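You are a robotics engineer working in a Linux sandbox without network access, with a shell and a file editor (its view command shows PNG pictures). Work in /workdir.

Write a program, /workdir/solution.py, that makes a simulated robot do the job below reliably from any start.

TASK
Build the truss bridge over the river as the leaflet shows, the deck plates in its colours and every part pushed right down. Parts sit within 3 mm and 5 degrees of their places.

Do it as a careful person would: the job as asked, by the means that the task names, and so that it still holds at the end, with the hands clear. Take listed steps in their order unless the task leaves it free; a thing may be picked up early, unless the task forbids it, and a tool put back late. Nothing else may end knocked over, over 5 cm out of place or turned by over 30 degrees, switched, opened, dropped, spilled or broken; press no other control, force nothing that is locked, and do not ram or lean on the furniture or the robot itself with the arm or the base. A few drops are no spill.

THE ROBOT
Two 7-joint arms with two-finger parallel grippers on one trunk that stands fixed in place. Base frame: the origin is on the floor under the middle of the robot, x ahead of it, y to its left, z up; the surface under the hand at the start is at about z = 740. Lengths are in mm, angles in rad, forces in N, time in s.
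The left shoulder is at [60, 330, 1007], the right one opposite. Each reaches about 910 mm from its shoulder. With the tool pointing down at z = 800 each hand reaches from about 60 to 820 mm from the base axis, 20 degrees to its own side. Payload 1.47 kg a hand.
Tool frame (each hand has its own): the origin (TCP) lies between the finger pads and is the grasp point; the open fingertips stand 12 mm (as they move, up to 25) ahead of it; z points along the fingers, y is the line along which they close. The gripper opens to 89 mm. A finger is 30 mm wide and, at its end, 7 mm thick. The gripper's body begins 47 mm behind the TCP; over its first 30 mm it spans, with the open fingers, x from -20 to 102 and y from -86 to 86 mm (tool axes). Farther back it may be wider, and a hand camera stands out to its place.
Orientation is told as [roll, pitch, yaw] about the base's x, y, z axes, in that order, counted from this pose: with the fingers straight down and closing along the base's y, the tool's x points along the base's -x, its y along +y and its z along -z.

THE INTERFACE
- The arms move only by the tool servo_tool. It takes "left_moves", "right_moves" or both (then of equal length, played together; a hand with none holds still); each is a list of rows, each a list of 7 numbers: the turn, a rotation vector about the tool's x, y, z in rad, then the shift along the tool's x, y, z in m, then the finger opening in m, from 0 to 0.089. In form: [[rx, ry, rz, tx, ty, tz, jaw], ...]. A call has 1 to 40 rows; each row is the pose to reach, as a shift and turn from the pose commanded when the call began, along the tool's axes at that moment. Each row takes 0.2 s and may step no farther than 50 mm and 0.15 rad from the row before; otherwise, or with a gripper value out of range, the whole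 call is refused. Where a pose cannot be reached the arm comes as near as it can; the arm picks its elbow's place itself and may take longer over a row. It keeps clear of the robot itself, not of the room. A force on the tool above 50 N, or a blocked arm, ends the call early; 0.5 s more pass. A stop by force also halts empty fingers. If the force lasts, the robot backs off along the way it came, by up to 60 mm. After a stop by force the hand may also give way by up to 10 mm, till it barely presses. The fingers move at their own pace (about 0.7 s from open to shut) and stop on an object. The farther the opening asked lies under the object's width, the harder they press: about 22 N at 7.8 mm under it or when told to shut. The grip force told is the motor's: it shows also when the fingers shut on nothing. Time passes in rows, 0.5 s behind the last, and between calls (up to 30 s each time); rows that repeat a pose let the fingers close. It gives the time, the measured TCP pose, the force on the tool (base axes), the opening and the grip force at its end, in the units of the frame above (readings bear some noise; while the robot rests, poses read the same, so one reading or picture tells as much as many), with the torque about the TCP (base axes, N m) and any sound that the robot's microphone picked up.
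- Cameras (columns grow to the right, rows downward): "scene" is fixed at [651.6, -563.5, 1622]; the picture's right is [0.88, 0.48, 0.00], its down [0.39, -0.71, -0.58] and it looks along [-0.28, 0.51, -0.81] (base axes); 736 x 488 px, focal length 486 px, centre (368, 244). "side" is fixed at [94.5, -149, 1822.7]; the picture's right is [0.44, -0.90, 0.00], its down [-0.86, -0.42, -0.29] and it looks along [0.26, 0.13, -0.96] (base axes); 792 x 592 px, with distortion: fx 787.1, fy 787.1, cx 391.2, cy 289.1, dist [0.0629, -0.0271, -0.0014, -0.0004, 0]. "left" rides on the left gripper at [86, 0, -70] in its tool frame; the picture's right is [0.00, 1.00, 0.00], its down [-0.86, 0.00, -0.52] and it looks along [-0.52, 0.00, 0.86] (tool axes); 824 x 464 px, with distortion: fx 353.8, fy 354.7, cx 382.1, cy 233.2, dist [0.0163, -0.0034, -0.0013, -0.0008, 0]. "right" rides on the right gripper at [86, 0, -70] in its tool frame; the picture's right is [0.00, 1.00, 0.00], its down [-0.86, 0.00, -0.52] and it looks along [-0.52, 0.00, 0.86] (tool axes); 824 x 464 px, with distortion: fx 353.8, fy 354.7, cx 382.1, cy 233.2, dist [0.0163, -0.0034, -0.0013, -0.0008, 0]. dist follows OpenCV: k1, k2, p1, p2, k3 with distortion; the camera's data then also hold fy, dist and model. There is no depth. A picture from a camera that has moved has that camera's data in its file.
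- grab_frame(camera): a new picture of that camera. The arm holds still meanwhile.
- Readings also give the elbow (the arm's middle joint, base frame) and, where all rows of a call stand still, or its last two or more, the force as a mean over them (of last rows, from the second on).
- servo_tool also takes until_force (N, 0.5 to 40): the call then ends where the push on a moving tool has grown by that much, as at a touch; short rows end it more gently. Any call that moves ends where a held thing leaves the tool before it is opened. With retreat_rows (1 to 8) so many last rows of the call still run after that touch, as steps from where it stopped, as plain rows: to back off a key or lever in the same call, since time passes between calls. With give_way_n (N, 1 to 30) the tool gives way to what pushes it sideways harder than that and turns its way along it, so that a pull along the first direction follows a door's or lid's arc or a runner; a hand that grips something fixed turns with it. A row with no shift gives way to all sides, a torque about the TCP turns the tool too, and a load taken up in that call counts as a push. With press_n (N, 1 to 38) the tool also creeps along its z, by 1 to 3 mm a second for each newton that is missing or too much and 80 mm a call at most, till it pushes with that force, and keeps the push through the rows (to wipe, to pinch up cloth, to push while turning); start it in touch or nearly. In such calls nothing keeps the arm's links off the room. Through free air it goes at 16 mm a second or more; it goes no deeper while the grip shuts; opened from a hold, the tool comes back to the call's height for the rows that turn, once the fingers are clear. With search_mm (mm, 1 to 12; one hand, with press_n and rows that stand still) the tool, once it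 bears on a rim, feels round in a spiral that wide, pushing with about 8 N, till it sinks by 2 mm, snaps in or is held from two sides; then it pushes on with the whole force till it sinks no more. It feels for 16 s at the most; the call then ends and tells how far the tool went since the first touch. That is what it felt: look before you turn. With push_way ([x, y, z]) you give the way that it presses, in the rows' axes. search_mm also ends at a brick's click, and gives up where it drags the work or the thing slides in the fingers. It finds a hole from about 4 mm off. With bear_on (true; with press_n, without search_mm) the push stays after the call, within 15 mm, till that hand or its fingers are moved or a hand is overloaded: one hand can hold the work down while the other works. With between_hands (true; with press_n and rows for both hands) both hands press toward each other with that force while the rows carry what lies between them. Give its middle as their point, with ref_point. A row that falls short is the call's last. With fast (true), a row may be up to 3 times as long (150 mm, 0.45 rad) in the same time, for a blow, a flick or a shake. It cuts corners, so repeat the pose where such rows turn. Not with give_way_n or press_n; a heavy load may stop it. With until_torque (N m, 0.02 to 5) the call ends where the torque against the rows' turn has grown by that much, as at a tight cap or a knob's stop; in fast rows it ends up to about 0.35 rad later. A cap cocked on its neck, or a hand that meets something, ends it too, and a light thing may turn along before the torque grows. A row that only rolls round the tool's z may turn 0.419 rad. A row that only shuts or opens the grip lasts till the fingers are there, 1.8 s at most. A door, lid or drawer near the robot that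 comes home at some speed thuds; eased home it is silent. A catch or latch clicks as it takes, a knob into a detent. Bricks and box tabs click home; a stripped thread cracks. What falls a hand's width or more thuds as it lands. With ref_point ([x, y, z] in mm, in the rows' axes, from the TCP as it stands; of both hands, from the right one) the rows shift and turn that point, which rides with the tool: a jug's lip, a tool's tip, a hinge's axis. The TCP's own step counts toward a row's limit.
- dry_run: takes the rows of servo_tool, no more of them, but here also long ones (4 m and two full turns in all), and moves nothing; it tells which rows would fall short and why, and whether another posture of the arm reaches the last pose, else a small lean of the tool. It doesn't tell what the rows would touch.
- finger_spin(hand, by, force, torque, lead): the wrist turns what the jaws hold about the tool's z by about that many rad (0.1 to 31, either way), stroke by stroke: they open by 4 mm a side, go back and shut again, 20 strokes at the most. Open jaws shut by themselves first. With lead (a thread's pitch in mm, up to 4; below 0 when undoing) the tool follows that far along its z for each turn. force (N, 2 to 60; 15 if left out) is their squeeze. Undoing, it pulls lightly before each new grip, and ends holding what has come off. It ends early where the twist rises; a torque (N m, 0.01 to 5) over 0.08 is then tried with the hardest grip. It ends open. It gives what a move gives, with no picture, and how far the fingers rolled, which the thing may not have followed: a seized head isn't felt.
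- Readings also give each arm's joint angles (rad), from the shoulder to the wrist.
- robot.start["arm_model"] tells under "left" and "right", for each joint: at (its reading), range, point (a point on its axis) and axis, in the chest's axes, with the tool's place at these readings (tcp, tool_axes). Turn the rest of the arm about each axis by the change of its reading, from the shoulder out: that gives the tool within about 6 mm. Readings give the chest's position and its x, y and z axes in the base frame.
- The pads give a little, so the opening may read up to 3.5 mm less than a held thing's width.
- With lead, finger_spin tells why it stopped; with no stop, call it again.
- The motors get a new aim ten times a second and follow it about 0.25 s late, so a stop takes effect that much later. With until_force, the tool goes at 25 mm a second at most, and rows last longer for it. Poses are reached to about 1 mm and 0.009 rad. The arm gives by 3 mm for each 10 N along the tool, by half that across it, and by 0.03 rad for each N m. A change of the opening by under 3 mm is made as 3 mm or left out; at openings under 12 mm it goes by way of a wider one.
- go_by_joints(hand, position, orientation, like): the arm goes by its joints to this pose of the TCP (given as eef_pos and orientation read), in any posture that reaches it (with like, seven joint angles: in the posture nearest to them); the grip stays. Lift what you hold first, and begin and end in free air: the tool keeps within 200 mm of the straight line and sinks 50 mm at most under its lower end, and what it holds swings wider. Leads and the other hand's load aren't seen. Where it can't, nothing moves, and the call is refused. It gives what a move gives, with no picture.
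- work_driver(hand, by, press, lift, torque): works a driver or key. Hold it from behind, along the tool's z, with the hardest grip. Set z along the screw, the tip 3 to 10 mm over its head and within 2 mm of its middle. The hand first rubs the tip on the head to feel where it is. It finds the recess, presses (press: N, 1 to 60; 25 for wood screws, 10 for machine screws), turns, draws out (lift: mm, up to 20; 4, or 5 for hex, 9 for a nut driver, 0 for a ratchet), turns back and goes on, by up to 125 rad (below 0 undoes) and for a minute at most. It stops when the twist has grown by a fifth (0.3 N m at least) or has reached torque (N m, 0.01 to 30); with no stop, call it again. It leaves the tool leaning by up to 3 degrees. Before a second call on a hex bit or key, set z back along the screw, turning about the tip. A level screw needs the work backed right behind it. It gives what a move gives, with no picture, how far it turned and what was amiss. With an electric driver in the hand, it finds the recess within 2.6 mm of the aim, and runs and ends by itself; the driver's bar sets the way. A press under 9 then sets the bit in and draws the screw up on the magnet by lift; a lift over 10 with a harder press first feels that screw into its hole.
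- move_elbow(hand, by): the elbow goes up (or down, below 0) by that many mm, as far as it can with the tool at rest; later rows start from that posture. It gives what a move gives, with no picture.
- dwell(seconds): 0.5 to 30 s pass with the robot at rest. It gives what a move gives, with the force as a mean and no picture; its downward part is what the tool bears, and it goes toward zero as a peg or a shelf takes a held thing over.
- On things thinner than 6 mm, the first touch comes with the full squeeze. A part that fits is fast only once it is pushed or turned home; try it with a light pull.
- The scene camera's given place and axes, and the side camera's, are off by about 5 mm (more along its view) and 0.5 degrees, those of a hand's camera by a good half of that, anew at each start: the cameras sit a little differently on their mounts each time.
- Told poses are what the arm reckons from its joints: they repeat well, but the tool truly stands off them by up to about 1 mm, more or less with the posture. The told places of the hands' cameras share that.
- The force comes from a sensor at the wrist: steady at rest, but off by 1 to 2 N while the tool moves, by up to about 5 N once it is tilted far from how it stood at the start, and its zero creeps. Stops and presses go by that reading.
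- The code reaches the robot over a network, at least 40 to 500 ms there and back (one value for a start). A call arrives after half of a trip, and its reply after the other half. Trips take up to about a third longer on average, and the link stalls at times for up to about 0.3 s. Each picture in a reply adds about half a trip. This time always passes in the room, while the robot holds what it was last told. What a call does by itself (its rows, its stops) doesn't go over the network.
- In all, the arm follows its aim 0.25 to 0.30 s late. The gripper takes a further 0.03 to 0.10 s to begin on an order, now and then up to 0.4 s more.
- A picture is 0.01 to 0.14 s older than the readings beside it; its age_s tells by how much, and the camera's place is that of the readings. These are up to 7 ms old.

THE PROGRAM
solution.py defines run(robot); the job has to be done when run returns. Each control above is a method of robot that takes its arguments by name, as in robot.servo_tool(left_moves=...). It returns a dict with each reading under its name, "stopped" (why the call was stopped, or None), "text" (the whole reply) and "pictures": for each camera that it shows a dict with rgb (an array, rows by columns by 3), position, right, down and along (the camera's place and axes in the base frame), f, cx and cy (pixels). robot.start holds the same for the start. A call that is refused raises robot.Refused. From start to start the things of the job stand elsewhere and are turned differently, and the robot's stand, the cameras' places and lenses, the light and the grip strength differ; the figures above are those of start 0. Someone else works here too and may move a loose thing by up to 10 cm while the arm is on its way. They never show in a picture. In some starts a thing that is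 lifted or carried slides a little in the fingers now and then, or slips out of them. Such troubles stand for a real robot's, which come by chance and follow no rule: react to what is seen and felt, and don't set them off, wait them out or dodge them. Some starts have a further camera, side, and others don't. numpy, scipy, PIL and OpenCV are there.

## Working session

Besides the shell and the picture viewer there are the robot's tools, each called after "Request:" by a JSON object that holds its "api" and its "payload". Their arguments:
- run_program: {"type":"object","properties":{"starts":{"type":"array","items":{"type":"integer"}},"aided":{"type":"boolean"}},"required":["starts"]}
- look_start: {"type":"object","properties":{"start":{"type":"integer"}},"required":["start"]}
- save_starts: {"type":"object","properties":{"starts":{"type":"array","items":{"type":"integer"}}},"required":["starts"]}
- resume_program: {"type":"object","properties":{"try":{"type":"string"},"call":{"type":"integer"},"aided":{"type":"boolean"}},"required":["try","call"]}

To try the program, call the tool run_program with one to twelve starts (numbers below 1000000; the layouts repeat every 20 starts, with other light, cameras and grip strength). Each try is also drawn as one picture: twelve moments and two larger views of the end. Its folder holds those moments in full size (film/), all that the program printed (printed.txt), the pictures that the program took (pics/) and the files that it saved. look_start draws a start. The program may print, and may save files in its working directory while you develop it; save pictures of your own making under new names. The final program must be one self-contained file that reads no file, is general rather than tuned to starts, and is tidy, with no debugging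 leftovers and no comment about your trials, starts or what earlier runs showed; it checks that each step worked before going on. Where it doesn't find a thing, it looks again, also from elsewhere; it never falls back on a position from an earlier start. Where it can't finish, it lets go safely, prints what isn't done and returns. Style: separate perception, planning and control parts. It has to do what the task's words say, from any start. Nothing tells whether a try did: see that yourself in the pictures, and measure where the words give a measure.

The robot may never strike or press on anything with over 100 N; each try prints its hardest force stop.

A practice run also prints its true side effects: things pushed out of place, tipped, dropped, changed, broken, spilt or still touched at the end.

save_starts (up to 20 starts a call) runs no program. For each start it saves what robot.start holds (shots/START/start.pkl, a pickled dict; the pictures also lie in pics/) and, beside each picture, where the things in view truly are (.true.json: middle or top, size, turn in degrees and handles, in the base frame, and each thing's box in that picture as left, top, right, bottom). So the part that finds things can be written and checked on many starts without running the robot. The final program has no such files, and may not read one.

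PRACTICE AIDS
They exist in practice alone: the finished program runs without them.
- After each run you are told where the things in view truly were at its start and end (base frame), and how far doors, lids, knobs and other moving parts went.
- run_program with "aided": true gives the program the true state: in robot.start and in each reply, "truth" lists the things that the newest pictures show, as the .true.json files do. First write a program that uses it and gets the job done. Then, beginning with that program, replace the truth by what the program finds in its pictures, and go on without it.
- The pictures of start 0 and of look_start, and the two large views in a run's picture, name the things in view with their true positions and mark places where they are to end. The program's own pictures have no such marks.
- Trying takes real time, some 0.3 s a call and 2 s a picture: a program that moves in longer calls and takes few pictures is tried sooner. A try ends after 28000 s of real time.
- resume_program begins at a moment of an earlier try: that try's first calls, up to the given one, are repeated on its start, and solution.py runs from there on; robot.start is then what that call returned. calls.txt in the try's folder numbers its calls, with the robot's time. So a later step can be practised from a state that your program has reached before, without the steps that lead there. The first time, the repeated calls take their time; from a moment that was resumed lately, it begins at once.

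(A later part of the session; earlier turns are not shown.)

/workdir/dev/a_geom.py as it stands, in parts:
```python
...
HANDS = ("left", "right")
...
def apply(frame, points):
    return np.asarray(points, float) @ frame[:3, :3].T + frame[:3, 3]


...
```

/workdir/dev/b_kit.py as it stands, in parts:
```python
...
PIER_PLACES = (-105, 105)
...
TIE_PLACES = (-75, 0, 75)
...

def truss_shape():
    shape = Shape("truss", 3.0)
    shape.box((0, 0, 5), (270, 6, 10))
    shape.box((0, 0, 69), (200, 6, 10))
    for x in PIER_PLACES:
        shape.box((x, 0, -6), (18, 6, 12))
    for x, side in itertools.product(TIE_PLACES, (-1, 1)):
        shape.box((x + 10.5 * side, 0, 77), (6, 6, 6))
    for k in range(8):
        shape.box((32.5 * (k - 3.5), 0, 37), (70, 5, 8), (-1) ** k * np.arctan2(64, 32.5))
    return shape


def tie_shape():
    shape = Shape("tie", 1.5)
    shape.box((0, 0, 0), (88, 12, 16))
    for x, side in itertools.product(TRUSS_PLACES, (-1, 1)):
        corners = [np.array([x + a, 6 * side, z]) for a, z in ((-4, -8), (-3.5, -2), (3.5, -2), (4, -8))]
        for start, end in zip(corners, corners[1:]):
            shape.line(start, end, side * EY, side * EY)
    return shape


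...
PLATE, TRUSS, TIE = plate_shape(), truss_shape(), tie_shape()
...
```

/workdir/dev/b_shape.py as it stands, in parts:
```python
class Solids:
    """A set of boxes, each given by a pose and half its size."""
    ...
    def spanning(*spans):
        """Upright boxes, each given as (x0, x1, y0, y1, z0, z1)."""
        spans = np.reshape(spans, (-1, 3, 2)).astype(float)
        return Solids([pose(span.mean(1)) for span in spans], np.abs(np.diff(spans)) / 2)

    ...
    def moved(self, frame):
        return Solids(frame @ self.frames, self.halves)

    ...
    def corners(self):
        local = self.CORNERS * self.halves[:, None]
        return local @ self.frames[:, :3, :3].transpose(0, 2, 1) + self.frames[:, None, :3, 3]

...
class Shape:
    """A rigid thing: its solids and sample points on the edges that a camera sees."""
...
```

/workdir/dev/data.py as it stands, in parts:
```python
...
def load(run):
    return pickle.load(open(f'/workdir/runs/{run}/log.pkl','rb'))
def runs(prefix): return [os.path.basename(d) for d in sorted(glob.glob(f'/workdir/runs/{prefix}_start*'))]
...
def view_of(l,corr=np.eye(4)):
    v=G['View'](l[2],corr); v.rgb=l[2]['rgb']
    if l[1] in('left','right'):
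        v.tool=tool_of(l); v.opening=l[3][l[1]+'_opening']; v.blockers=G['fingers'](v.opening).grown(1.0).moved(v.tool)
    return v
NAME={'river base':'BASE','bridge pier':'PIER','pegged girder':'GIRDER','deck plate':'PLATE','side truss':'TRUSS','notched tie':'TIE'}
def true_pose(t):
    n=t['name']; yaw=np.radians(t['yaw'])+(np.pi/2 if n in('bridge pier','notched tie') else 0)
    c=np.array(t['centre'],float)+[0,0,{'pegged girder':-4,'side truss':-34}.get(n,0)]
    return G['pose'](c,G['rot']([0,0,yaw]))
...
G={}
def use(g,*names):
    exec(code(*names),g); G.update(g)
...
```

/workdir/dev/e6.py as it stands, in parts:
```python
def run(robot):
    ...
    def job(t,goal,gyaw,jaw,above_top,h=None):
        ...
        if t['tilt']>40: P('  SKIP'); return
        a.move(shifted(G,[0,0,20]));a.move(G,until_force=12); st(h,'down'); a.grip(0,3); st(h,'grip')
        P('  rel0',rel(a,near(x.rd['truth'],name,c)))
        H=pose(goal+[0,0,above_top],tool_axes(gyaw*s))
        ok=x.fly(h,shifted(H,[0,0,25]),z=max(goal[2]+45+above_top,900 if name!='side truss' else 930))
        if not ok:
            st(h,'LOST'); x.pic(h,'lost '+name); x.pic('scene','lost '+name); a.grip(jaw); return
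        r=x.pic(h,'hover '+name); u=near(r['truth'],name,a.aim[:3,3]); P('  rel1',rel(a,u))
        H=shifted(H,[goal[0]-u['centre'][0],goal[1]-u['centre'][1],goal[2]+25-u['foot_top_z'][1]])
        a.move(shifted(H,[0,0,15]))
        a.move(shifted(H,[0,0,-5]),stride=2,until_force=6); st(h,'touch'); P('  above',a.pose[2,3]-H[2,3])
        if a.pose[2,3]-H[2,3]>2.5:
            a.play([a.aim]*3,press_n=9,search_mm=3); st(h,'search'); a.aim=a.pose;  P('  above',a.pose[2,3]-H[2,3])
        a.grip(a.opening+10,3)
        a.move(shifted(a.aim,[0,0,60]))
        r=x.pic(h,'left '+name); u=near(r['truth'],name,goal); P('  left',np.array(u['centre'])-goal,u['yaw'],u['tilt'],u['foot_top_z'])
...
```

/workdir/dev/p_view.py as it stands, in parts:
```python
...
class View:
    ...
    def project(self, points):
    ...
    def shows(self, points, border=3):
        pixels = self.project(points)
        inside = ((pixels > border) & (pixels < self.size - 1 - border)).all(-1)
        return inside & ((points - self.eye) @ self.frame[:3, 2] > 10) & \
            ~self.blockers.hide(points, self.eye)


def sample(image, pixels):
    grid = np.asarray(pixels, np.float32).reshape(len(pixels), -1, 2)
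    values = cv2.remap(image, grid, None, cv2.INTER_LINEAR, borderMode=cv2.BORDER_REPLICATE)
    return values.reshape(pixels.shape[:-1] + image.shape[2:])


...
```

View /workdir/v/a.png

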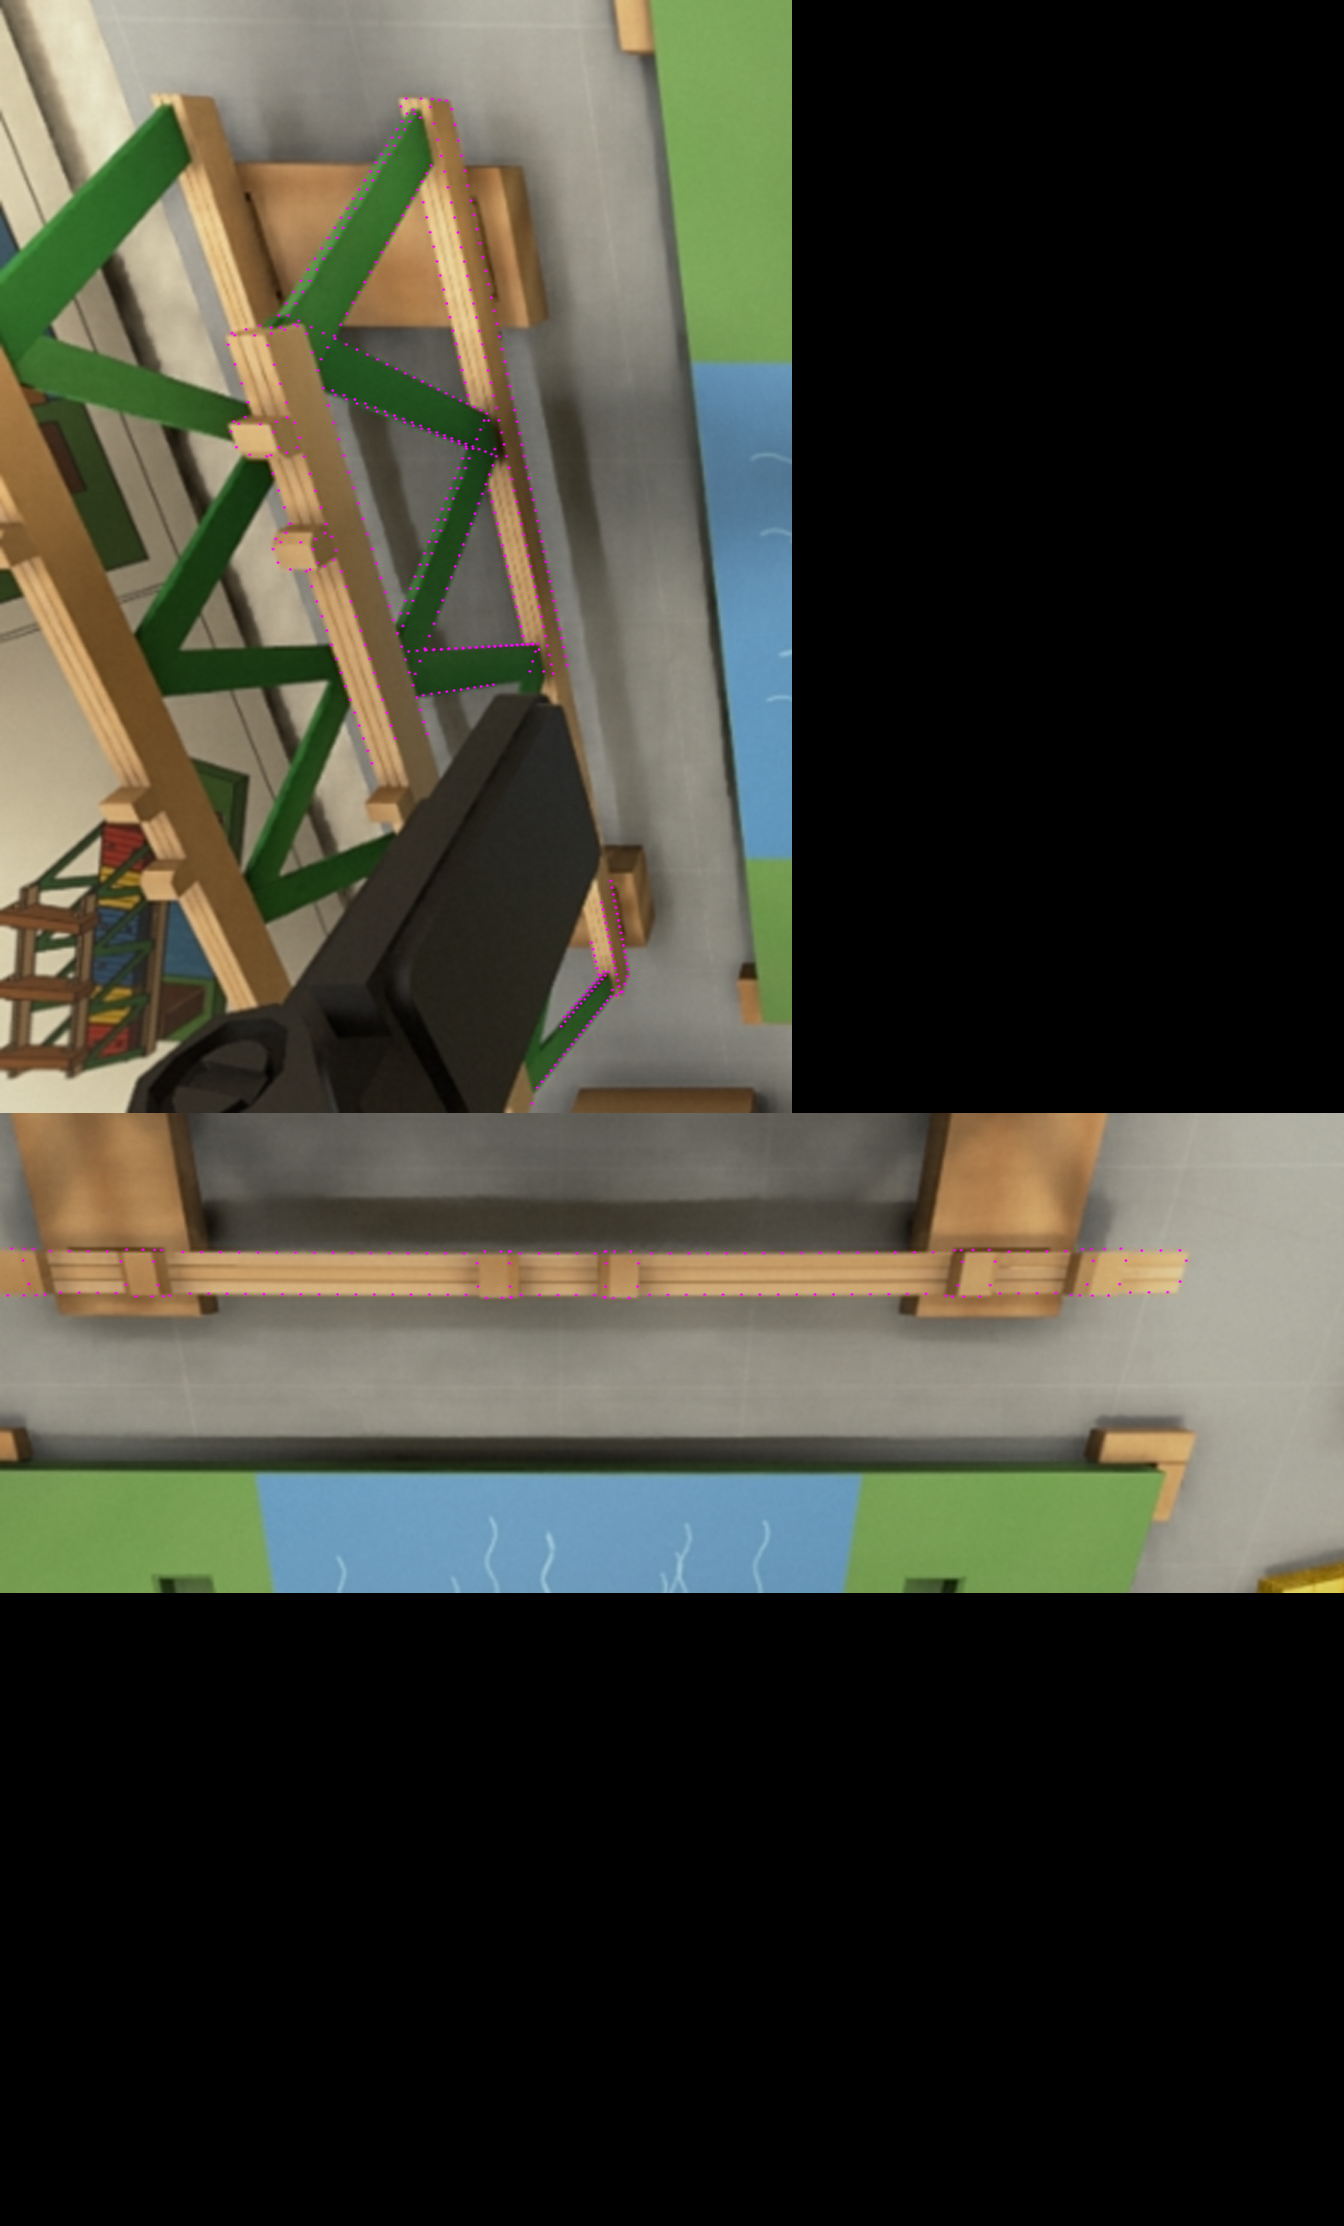

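```bash
cd /workdir && python3 - <<'EOF'
s=open('dev/b_kit.py').read()
a=s.index("def truss_shape"); b=s.index("def tie_shape")
s=s[:a]+'''def truss_shape():
    shape = Shape("truss", 2.5)
    for k in range(8):
        shape.box((32 * (k - 3.5), 0, 37.5), (71, 2, 9), (-1) ** k * np.arctan2(56, 32))
    shape.box((0, 0, 4.5), (270, 6, 9))
    shape.box((0, 0, 70.5), (200, 6, 9))
    for x in PIER_PLACES:
        shape.box((x, 0, -6), (20, 6, 12))
    for x, side in itertools.product(TIE_PLACES, (-1, 1)):
        shape.box((x + 10 * side, 0, 77.5), (5, 6, 5))
    return shape


'''+s[b:]
open('dev/b_kit.py','w').write(s)
EOF
cat > t.py <<'EOF'
import sys,time; sys.path.insert(0,'dev')
from data import *
use(globals(),'a_geom','b_shape','b_kit','p_view')
CAL=pickle.load(open('v/cal006.pkl','rb'))
rng=np.random.default_rng(0)
D={}
def add(k,v,m,w):
    p=v.tone[m>0]
    if len(p)>20: p=p[rng.choice(len(p),min(150,len(p)),replace=False)]; D.setdefault(k,[]).append(np.c_[p,np.tile(w,(len(p),1))])
def sil(v,S):
    m=np.zeros(v.tone.shape[:2],np.uint8)
    for c in S.corners():
        if ((c-v.eye)@v.frame[:3,2]).min()>5: cv2.fillConvexPoly(m,cv2.convexHull(np.round(v.project(c)).astype(np.int32)),1)
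    return m
er=lambda m,k:cv2.erode(m,np.ones((k,k),np.uint8)); di=lambda m,k:cv2.dilate(m,np.ones((k,k),np.uint8))
for r in runs('006'):
    L=load(r); W=[]
    for l in L:
        if l[1] not in HANDS or (r[-2:] in('23','26') and l[1]=='right'): continue
        C,F=CAL[r,l[1]]; v=view_of(l,C)
        g=apply(F,np.array([(x,y,-7) for x in range(-370,371,10) for y in range(-120,171,10) if abs(x)>175]))
        g=g[v.shows(g)]
        if len(g)<100: continue
        w=np.median(sample(v.tone,v.project(g)[None])[0],0); W.append(w)
        fm=di(sil(v,v.blockers),9); allm=fm.copy(); ms=[]
        for t in l[4]:
            if t['name'] in NAME:
                sh=G[NAME[t['name']]]; T=true_pose(t)
                if t['tilt']==0: T=fit([v],sh,T,[3,3,0.5,0.005,0.005,0.05],(4,2))
                m=sil(v,sh.solids.moved(T)); allm|=di(m,9 if t['tilt']==0 else 61); ms.append((t,sh,T,m))
        for t,sh,T,m in ms:
            if t['tilt']: continue
            o=fm.copy()
            for u,_,_,n in ms:
                if u is not t and u['foot_top_z'][1]>t['foot_top_z'][1]-2: o|=di(n,5)
            if sh is TRUSS:
                add('green',v,er(sil(v,Solids(sh.solids.frames[:8],sh.solids.halves[:8]).moved(T)),3)&~o&~sil(v,Solids(sh.solids.frames[8:],sh.solids.halves[8:]).moved(T)),w); continue
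            m=er(m,5)&~o; k=sh.name
            if m.sum()<30: continue
            if sh is PLATE:
                c=np.median(v.tone[m>0],0)/w; k='blue' if c[2]>c[0] else 'yellow' if c[1]>0.65*c[0] else 'red'
            add(k,v,m,w)
        bm=sil(v,Solids.spanning((-380,380,-130,180,-7.1,-7)).moved(F)) if l[0] in('first','sur0','sur1') else None
        if bm is not None and bm.any():
            hm=di(sil(v,Solids.spanning((215,253,63,137,-7,6),(-253,-215,63,137,-7,6),(-170,170,-66,170,-7,6)).moved(F)),9)
            add('board',v,er(bm,9)&~allm&~hm,w)
            tm=sil(v,Solids.spanning((-440,470,-160,190,-18.1,-18)).moved(F)); add('table',v,tm&~di(bm,9)&~allm,w)
    print(r[9:],np.round(np.mean(W,0)),np.round(np.std(W,0)))
D={k:np.vstack(v) for k,v in D.items()}; pickle.dump(D,open('v/colours.pkl','wb'))
COL=dict(red=(0,0,255),yellow=(0,220,220),blue=(255,0,0),green=(0,140,0),base=(120,255,120),pier=(60,40,110),tie=(0,130,255),girder=(255,0,255),board=(120,120,120),table=(200,200,0))
ims=[np.full((800,800,3),255,np.uint8) for _ in range(2)]
for k,d in D.items():
    f=np.log(d[:,:3]+8)-np.log(d[:,3:]+8); a=f[:,0]-f[:,1]; b=f[:,2]-f[:,1]; l=f[:,0]
    print(k,len(d),'a',np.percentile(a,[2,15,50,85,98]),'b',np.percentile(b,[2,15,50,85,98]),'R',np.percentile(l,[2,15,50,85,98]))
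    for i in rng.choice(len(d),2500):
        cv2.circle(ims[0],(int(350+a[i]*280),int(250-b[i]*280)),1,COL[k],-1)
        if k in('pier','tie','girder','table','red','board'): cv2.circle(ims[1],(int(200-b[i]*500),int(250-l[i]*280)),1,COL[k],-1)
cv2.imwrite('v/a.png',np.hstack(ims))
EOF
python3 t.py
```

```text
20 [148. 137. 121.] [13. 16. 17.]
21 [182. 164. 139.] [14. 15. 14.]
23 [177. 157. 136.] [14. 16. 15.]
25 [175. 158. 138.] [13. 13. 10.]
26 [157. 146. 124.] [10. 12. 13.]
27 [171. 159. 137.] [15. 16. 14.]
29 [181. 164. 140.] [16. 16. 14.]
31 [192. 178. 159.] [22. 22. 20.]
34 [168. 149. 126.] [16. 14. 12.]
35 [159. 142. 122.] [18. 16. 15.]
36 [195. 181. 159.] [24. 24. 21.]
38 [186. 167. 145.] [17. 17. 15.]
pier 24973 a [0.11 0.2  0.28 0.34 0.44] b [-0.47 -0.32 -0.23 -0.13 -0.06] R [-1.19 -0.76 -0.41 -0.09  0.06]
girder 19752 a [-0.05  0.07  0.15  0.2   0.27] b [-0.4  -0.3  -0.26 -0.2  -0.12] R [-0.51  0.03  0.23  0.35  0.48]
yellow 26359 a [-0.04  0.03  0.11  0.2   0.25] b [-1.91 -1.49 -0.97 -0.71 -0.53] R [-0.42 -0.04  0.27  0.37  0.48]
blue 26287 a [-0.61 -0.55 -0.48 -0.42 -0.32] b [0.3  0.35 0.4  0.43 0.48] R [-1.72 -1.27 -0.8  -0.62 -0.5 ]
red 26113 a [0.65 0.81 0.92 1.03 1.12] b [-0.39 -0.29 -0.22 -0.17 -0.11] R [-0.69 -0.19  0.18  0.27  0.4 ]
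green 42633 a [-0.81 -0.73 -0.61 -0.38 -0.07] b [-0.87 -0.79 -0.69 -0.54 -0.32] R [-1.66 -1.46 -1.01 -0.68 -0.31]
tie 52314 a [0.16 0.28 0.34 0.39 0.43] b [-0.66 -0.56 -0.46 -0.32 -0.13] R [-0.91 -0.56  0.05  0.18  0.29]
base 21750 a [-0.45 -0.4  -0.33 -0.28 -0.21] b [-0.57 -0.51 -0.43  0.29  0.34] R [-1.19 -0.5  -0.33 -0.2  -0.07]
board 9900 a [-0.04 -0.03 -0.02 -0.01  0.  ] b [-0.02 -0.    0.01  0.02  0.04] R [-0.27 -0.08  0.01  0.06  0.14]
table 9900 a [-0.09 -0.04  0.01  0.04  0.06] b [-0.13 -0.11 -0.08 -0.04  0.02] R [-0.05  0.11  0.22  0.3   0.36]
```

View /workdir/v/a.png

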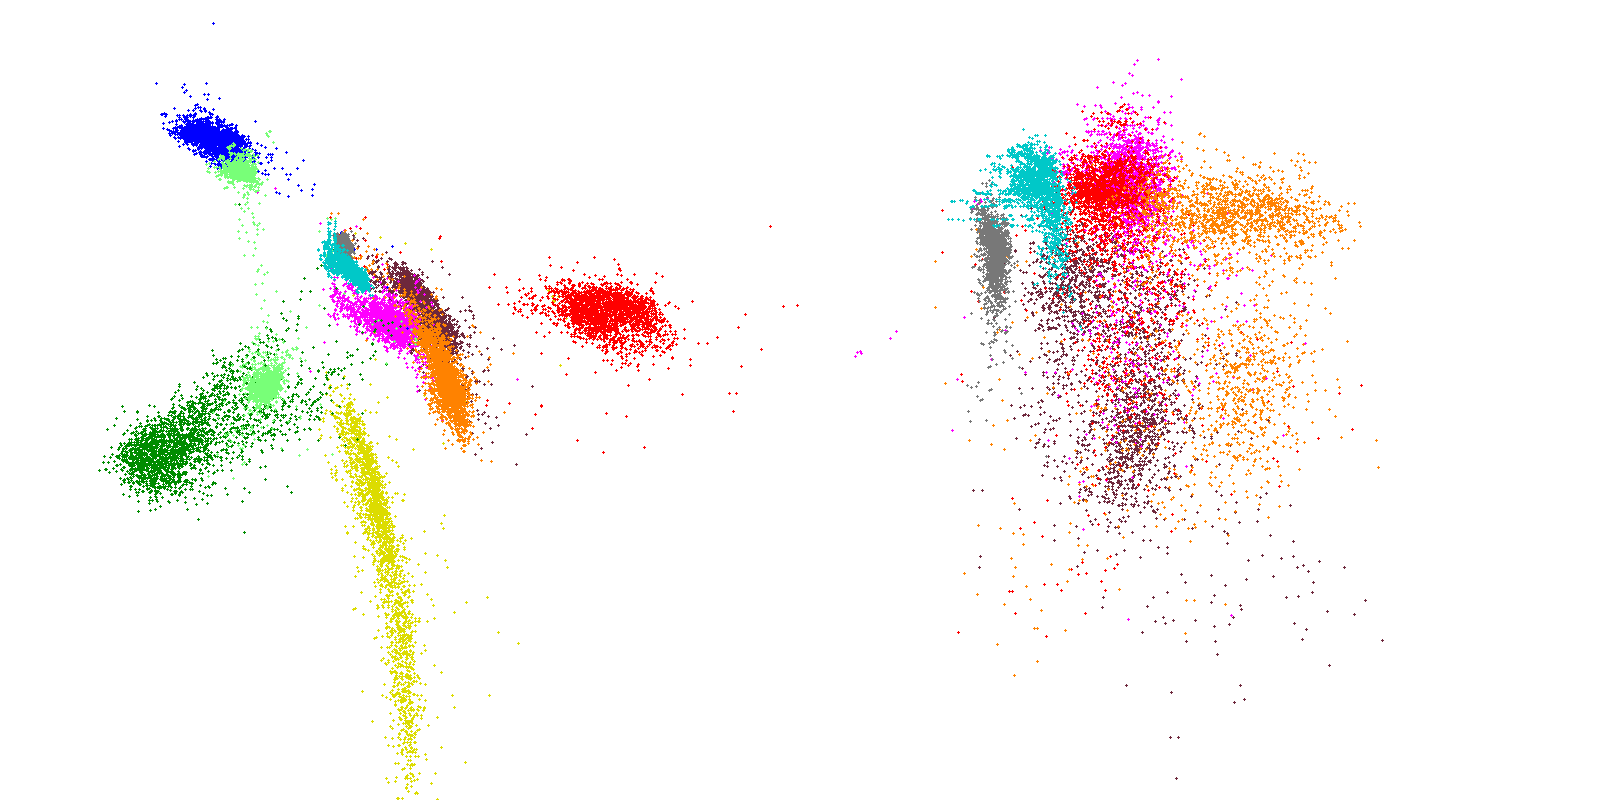

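```bash
cd /workdir && cat dev/a_geom.py dev/b_shape.py dev/b_kit.py
```

```text
import itertools
import re

import cv2
import numpy as np
from scipy.spatial.transform import Rotation

HANDS = ("left", "right")
EX, EY, EZ = np.eye(3)
FINGERS_DOWN = np.diag([-1.0, 1.0, -1.0])


# ----------------------------------------------------------------------------
# Geometry. A pose is a 4 x 4 matrix; lengths are in mm.
# ----------------------------------------------------------------------------

def rot(vector):
    return cv2.Rodrigues(np.asarray(vector, float))[0]


def rotvec(matrix):
    return Rotation.from_matrix(matrix).as_rotvec()


def pose(position=(0, 0, 0), axes=None):
    result = np.eye(4)
    result[:3, 3] = position
    if axes is not None:
        result[:3, :3] = axes
    return result


def inverse(frame):
    return pose(-frame[:3, :3].T @ frame[:3, 3], frame[:3, :3].T)


def apply(frame, points):
    return np.asarray(points, float) @ frame[:3, :3].T + frame[:3, 3]


def shifted(frame, shift):
    return pose(frame[:3, 3] + shift, frame[:3, :3])


def nudged(frame, twist):
    """The frame after a shift (twist[:3]) and a turn (twist[3:]) in its own axes."""
    return frame @ pose(twist[:3], rot(twist[3:]))


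def gap(first, second):
    """Distance and angle between two poses."""
    between = inverse(first) @ second
    return np.linalg.norm(between[:3, 3]), np.linalg.norm(rotvec(between[:3, :3]))


def unit(vectors):
    vectors = np.asarray(vectors, float)
    return vectors / np.maximum(np.linalg.norm(vectors, axis=-1, keepdims=True), 1e-12)


def wrap(angle):
    return (angle + np.pi) % (2 * np.pi) - np.pi


def align(start, end):
    """The smallest rotation that takes one direction to another."""
    axis = np.cross(start, end)
    return rot(unit(axis) * np.arctan2(np.linalg.norm(axis), np.dot(start, end)))


def tool_axes(yaw, pitch=0.0, roll=0.0):
    return rot(EZ * yaw) @ rot(EY * pitch) @ rot(EX * roll) @ FINGERS_DOWN


def yaw_and_lean(axes):
    """Splits tool axes into a yaw and a lean (a level rotation vector) applied after it."""
    lean = align(-EZ, axes[:, 2])
    level = lean.T @ axes @ FINGERS_DOWN
    return np.arctan2(level[1, 0], level[0, 0]), rotvec(lean)


class Solids:
    """A set of boxes, each given by a pose and half its size."""

    CORNERS = np.array(list(itertools.product((-1.0, 1.0), repeat=3)))

    def __init__(self, frames=(), halves=()):
        self.frames = np.reshape(frames, (-1, 4, 4))
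        self.halves = np.reshape(halves, (-1, 3))

    @staticmethod
    def spanning(*spans):
        """Upright boxes, each given as (x0, x1, y0, y1, z0, z1)."""
        spans = np.reshape(spans, (-1, 3, 2)).astype(float)
        return Solids([pose(span.mean(1)) for span in spans], np.abs(np.diff(spans)) / 2)

    def __add__(self, other):
        return Solids(np.concatenate([self.frames, other.frames]),
                      np.concatenate([self.halves, other.halves]))

    def moved(self, frame):
        return Solids(frame @ self.frames, self.halves)

    def grown(self, margin):
        return Solids(self.frames, self.halves + margin)

    def corners(self):
        local = self.CORNERS * self.halves[:, None]
        return local @ self.frames[:, :3, :3].transpose(0, 2, 1) + self.frames[:, None, :3, 3]

    def hide(self, points, eye):
        """Which of the points cannot be seen from the eye."""
        axes, centres = self.frames[:, :3, :3], self.frames[:, None, :3, 3]
        start = (points - centres) @ axes
        ray = (eye - centres) @ axes - start + 1e-9
        middle, width = -start / ray, np.abs(self.halves[:, None] / ray)
        enter, leave = (middle - width).max(2), (middle + width).min(2)
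        return ((leave > np.maximum(enter, 0)) & (enter < 1)).any(0)

    def clearance(self, other, enough=30.0):
        """The narrowest gap to another set; below zero where the two overlap."""
        apart = other.frames[None, :, :3, 3] - self.frames[:, None, :3, 3]
        mine, theirs = (np.einsum("nij,nj->ni", np.abs(s.frames[:, :3, :3]), s.halves)
                        for s in (self, other))
        i, j = np.nonzero((np.abs(apart) - mine[:, None] - theirs[None]).max(2) < enough)
        if not len(i):
            return enough
        first = self.frames[i, :3, :3].transpose(0, 2, 1)
        second = other.frames[j, :3, :3].transpose(0, 2, 1)
        crossed = unit(np.cross(first[:, :, None], second[:, None]).reshape(-1, 9, 3))
        ways = np.concatenate([first, second, crossed], 1).transpose(0, 2, 1)
        gaps = (np.abs(apart[i, j, None] @ ways) - self.halves[i, None] @ np.abs(first @ ways)
                - other.halves[j, None] @ np.abs(second @ ways))[:, 0]
        gaps[~ways.any(1)] = -np.inf
        return min(enough, gaps.max(1).min())


class Shape:
    """A rigid thing: its solids and sample points on the edges that a camera sees."""

    def __init__(self, name, spacing):
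        self.name, self.spacing = name, spacing
        self.solids = Solids()
        self.samples = np.zeros((0, 4, 3))
        self.rounded = np.zeros(0, bool)

    def line(self, start, end, face, other_face, rounded=False):
        """An edge between two faces. A rounded one shows only in the outline."""
        count = max(1, round(np.linalg.norm(np.subtract(end, start)) / self.spacing))
        shares = (np.arange(count)[:, None] + 0.5) / count
        along = unit(np.subtract(end, start))
        rows = [(point, along, face, other_face) for point in start + shares * (end - start)]
        self.samples = np.concatenate([self.samples, rows])
        self.rounded = np.r_[self.rounded, [rounded] * count]

    def mark(self, corners, face):
        """A closed outline on a face, such as a rim or a painted border."""
        corners = np.array(corners, float)
        for start, end in zip(corners, np.roll(corners, -1, 0)):
            self.line(start, end, face, face)

    def box(self, centre, size, slope=0.0):
        frame, half = pose(centre, rot(-EY * slope)), np.array(size) / 2
        self.solids += Solids(frame, half)
        for axis, first, second in itertools.product(range(3), (-1, 1), (-1, 1)):
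            along, a, b = np.roll(np.eye(3), -axis, 0) * [[1], [first], [second]]
            start, end = apply(frame, [(a + b - along) * half, (a + b + along) * half])
            self.line(start, end, frame[:3, :3] @ a, frame[:3, :3] @ b)

    def slot(self, x, z, length, width):
        self.mark([(x + a * length / 2, b * width / 2, z)
                   for a, b in ((1, 1), (1, -1), (-1, -1), (-1, 1))], EZ)

    def hole(self, x, y, radius, thickness):
        for side in (-1, 1):
            self.mark([x, y, side * thickness / 2] + radius * spokes(12), side * EZ)

    def peg(self, foot, height, radius=2.5, taper=2.5):
        self.solids += Solids(pose(foot + EZ * height / 2), [0.7 * radius, 0.7 * radius, height / 2])
        rim = radius * spokes(12) + foot
        shoulder = rim + EZ * (height - taper)
        faces = unit(spokes(12) + np.roll(spokes(12), -1, 0))
        for k, face in enumerate(faces):
            self.line(rim[k], rim[(k + 1) % 12], face, face)
            self.line(rim[k], shoulder[k], face, faces[k - 1], rounded=True)
        self.mark(radius / 2 * spokes(8) + foot + EZ * height, EZ)

    def edges(self, frame, eye):
        """The edge points that face the eye, their directions and, in the outline, the way out."""
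        eye = apply(inverse(frame), eye)
        points, along, face, other_face = self.samples.transpose(1, 0, 2)
        sight = unit(eye - points)
        facing = np.array([(sight * face).sum(1), (sight * other_face).sum(1)])
        outline = (facing.max(0) > 0) & (facing.min(0) <= 0)
        shown = np.where(self.rounded, outline, facing.max(0) > 0.02)
        outward = face + other_face
        shown[shown] = ~self.solids.hide(points[shown] + 0.2 * outward[shown], eye)
        turn = frame[:3, :3].T
        return (apply(frame, points[shown]), along[shown] @ turn,
                (outward * outline[:, None])[shown] @ turn)


def spokes(count):
    angles = 2 * np.pi * np.arange(count) / count
    return np.c_[np.cos(angles), np.sin(angles), np.zeros(count)]


# ----------------------------------------------------------------------------
# The kit. A part's x runs along it, its y across it and its z up as it is built in.
# ----------------------------------------------------------------------------

PIER_PLACES = (-105, 105)
PLATE_PLACES = (-110, -66, -22, 22, 66, 110)
TRUSS_PLACES = (-31, 31)
TIE_PLACES = (-75, 0, 75)


def base_shape():
    shape = Shape("base", 5.0)
    shape.box((0, 0, 0), (320, 110, 14))
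    for x in (-80, 80):
        shape.line(np.array([x, -55, 7]), np.array([x, 55, 7]), EZ, EZ)
    for x in PIER_PLACES:
        shape.slot(x, 7, 16, 52)
    return shape


def pier_shape():
    shape = Shape("pier", 2.0)
    shape.box((0, 0, 0), (88, 32, 40))
    shape.box((0, 0, -24.5), (50, 14, 9))
    shape.peg(20 * EZ, 9, 3.0)
    for x in TRUSS_PLACES:
        shape.slot(x, 20, 9, 23)
    return shape


def girder_shape():
    shape = Shape("girder", 4.0)
    shape.box((0, 0, 0), (270, 46, 10))
    for x in PIER_PLACES:
        shape.hole(x, 0, 3.2, 10)
    for x, y in itertools.product(PLATE_PLACES, (-14, 14)):
        shape.peg(np.array([x, y, 5]), 8)
    return shape


def plate_shape():
    shape = Shape("plate", 1.5)
    shape.box((0, 0, 0), (42, 50, 10))
    for y in (-14, 14):
        shape.hole(0, y, 2.9, 10)
    return shape


def truss_shape():
    shape = Shape("truss", 2.5)
    for k in range(8):
        shape.box((32 * (k - 3.5), 0, 37.5), (71, 2, 9), (-1) ** k * np.arctan2(56, 32))
    shape.box((0, 0, 4.5), (270, 6, 9))
    shape.box((0, 0, 70.5), (200, 6, 9))
    for x in PIER_PLACES:
        shape.box((x, 0, -6), (20, 6, 12))
    for x, side in itertools.product(TIE_PLACES, (-1, 1)):
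        shape.box((x + 10 * side, 0, 77.5), (5, 6, 5))
    return shape


def tie_shape():
    shape = Shape("tie", 1.5)
    shape.box((0, 0, 0), (88, 12, 16))
    for x, side in itertools.product(TRUSS_PLACES, (-1, 1)):
        corners = [np.array([x + a, 6 * side, z]) for a, z in ((-4, -8), (-3.5, -2), (3.5, -2), (4, -8))]
        for start, end in zip(corners, corners[1:]):
            shape.line(start, end, side * EY, side * EY)
    return shape


BASE, PIER, GIRDER = base_shape(), pier_shape(), girder_shape()
PLATE, TRUSS, TIE = plate_shape(), truss_shape(), tie_shape()


def finger_reach(opening):
    """How far the fingertips stand ahead of the TCP; they swing on 55 mm links."""
    return np.sqrt(55 ** 2 - (opening / 2 - 9) ** 2) - 30


def fingers(opening):
    tip, spans = finger_reach(opening), []
    for side, (half, inner, outer, front, back) in itertools.product((-1, 1), (
            (15, 0, 7, 0, 40), (16, 0, 13, 13, 45), (19, 3, 22, 36, 56), (19, 8, 34, 48, 72))):
        spans.append((-half, half, side * (opening / 2 + inner), side * (opening / 2 + outer),
                      tip - back, tip - front))
    return Solids.spanning(*spans)
```

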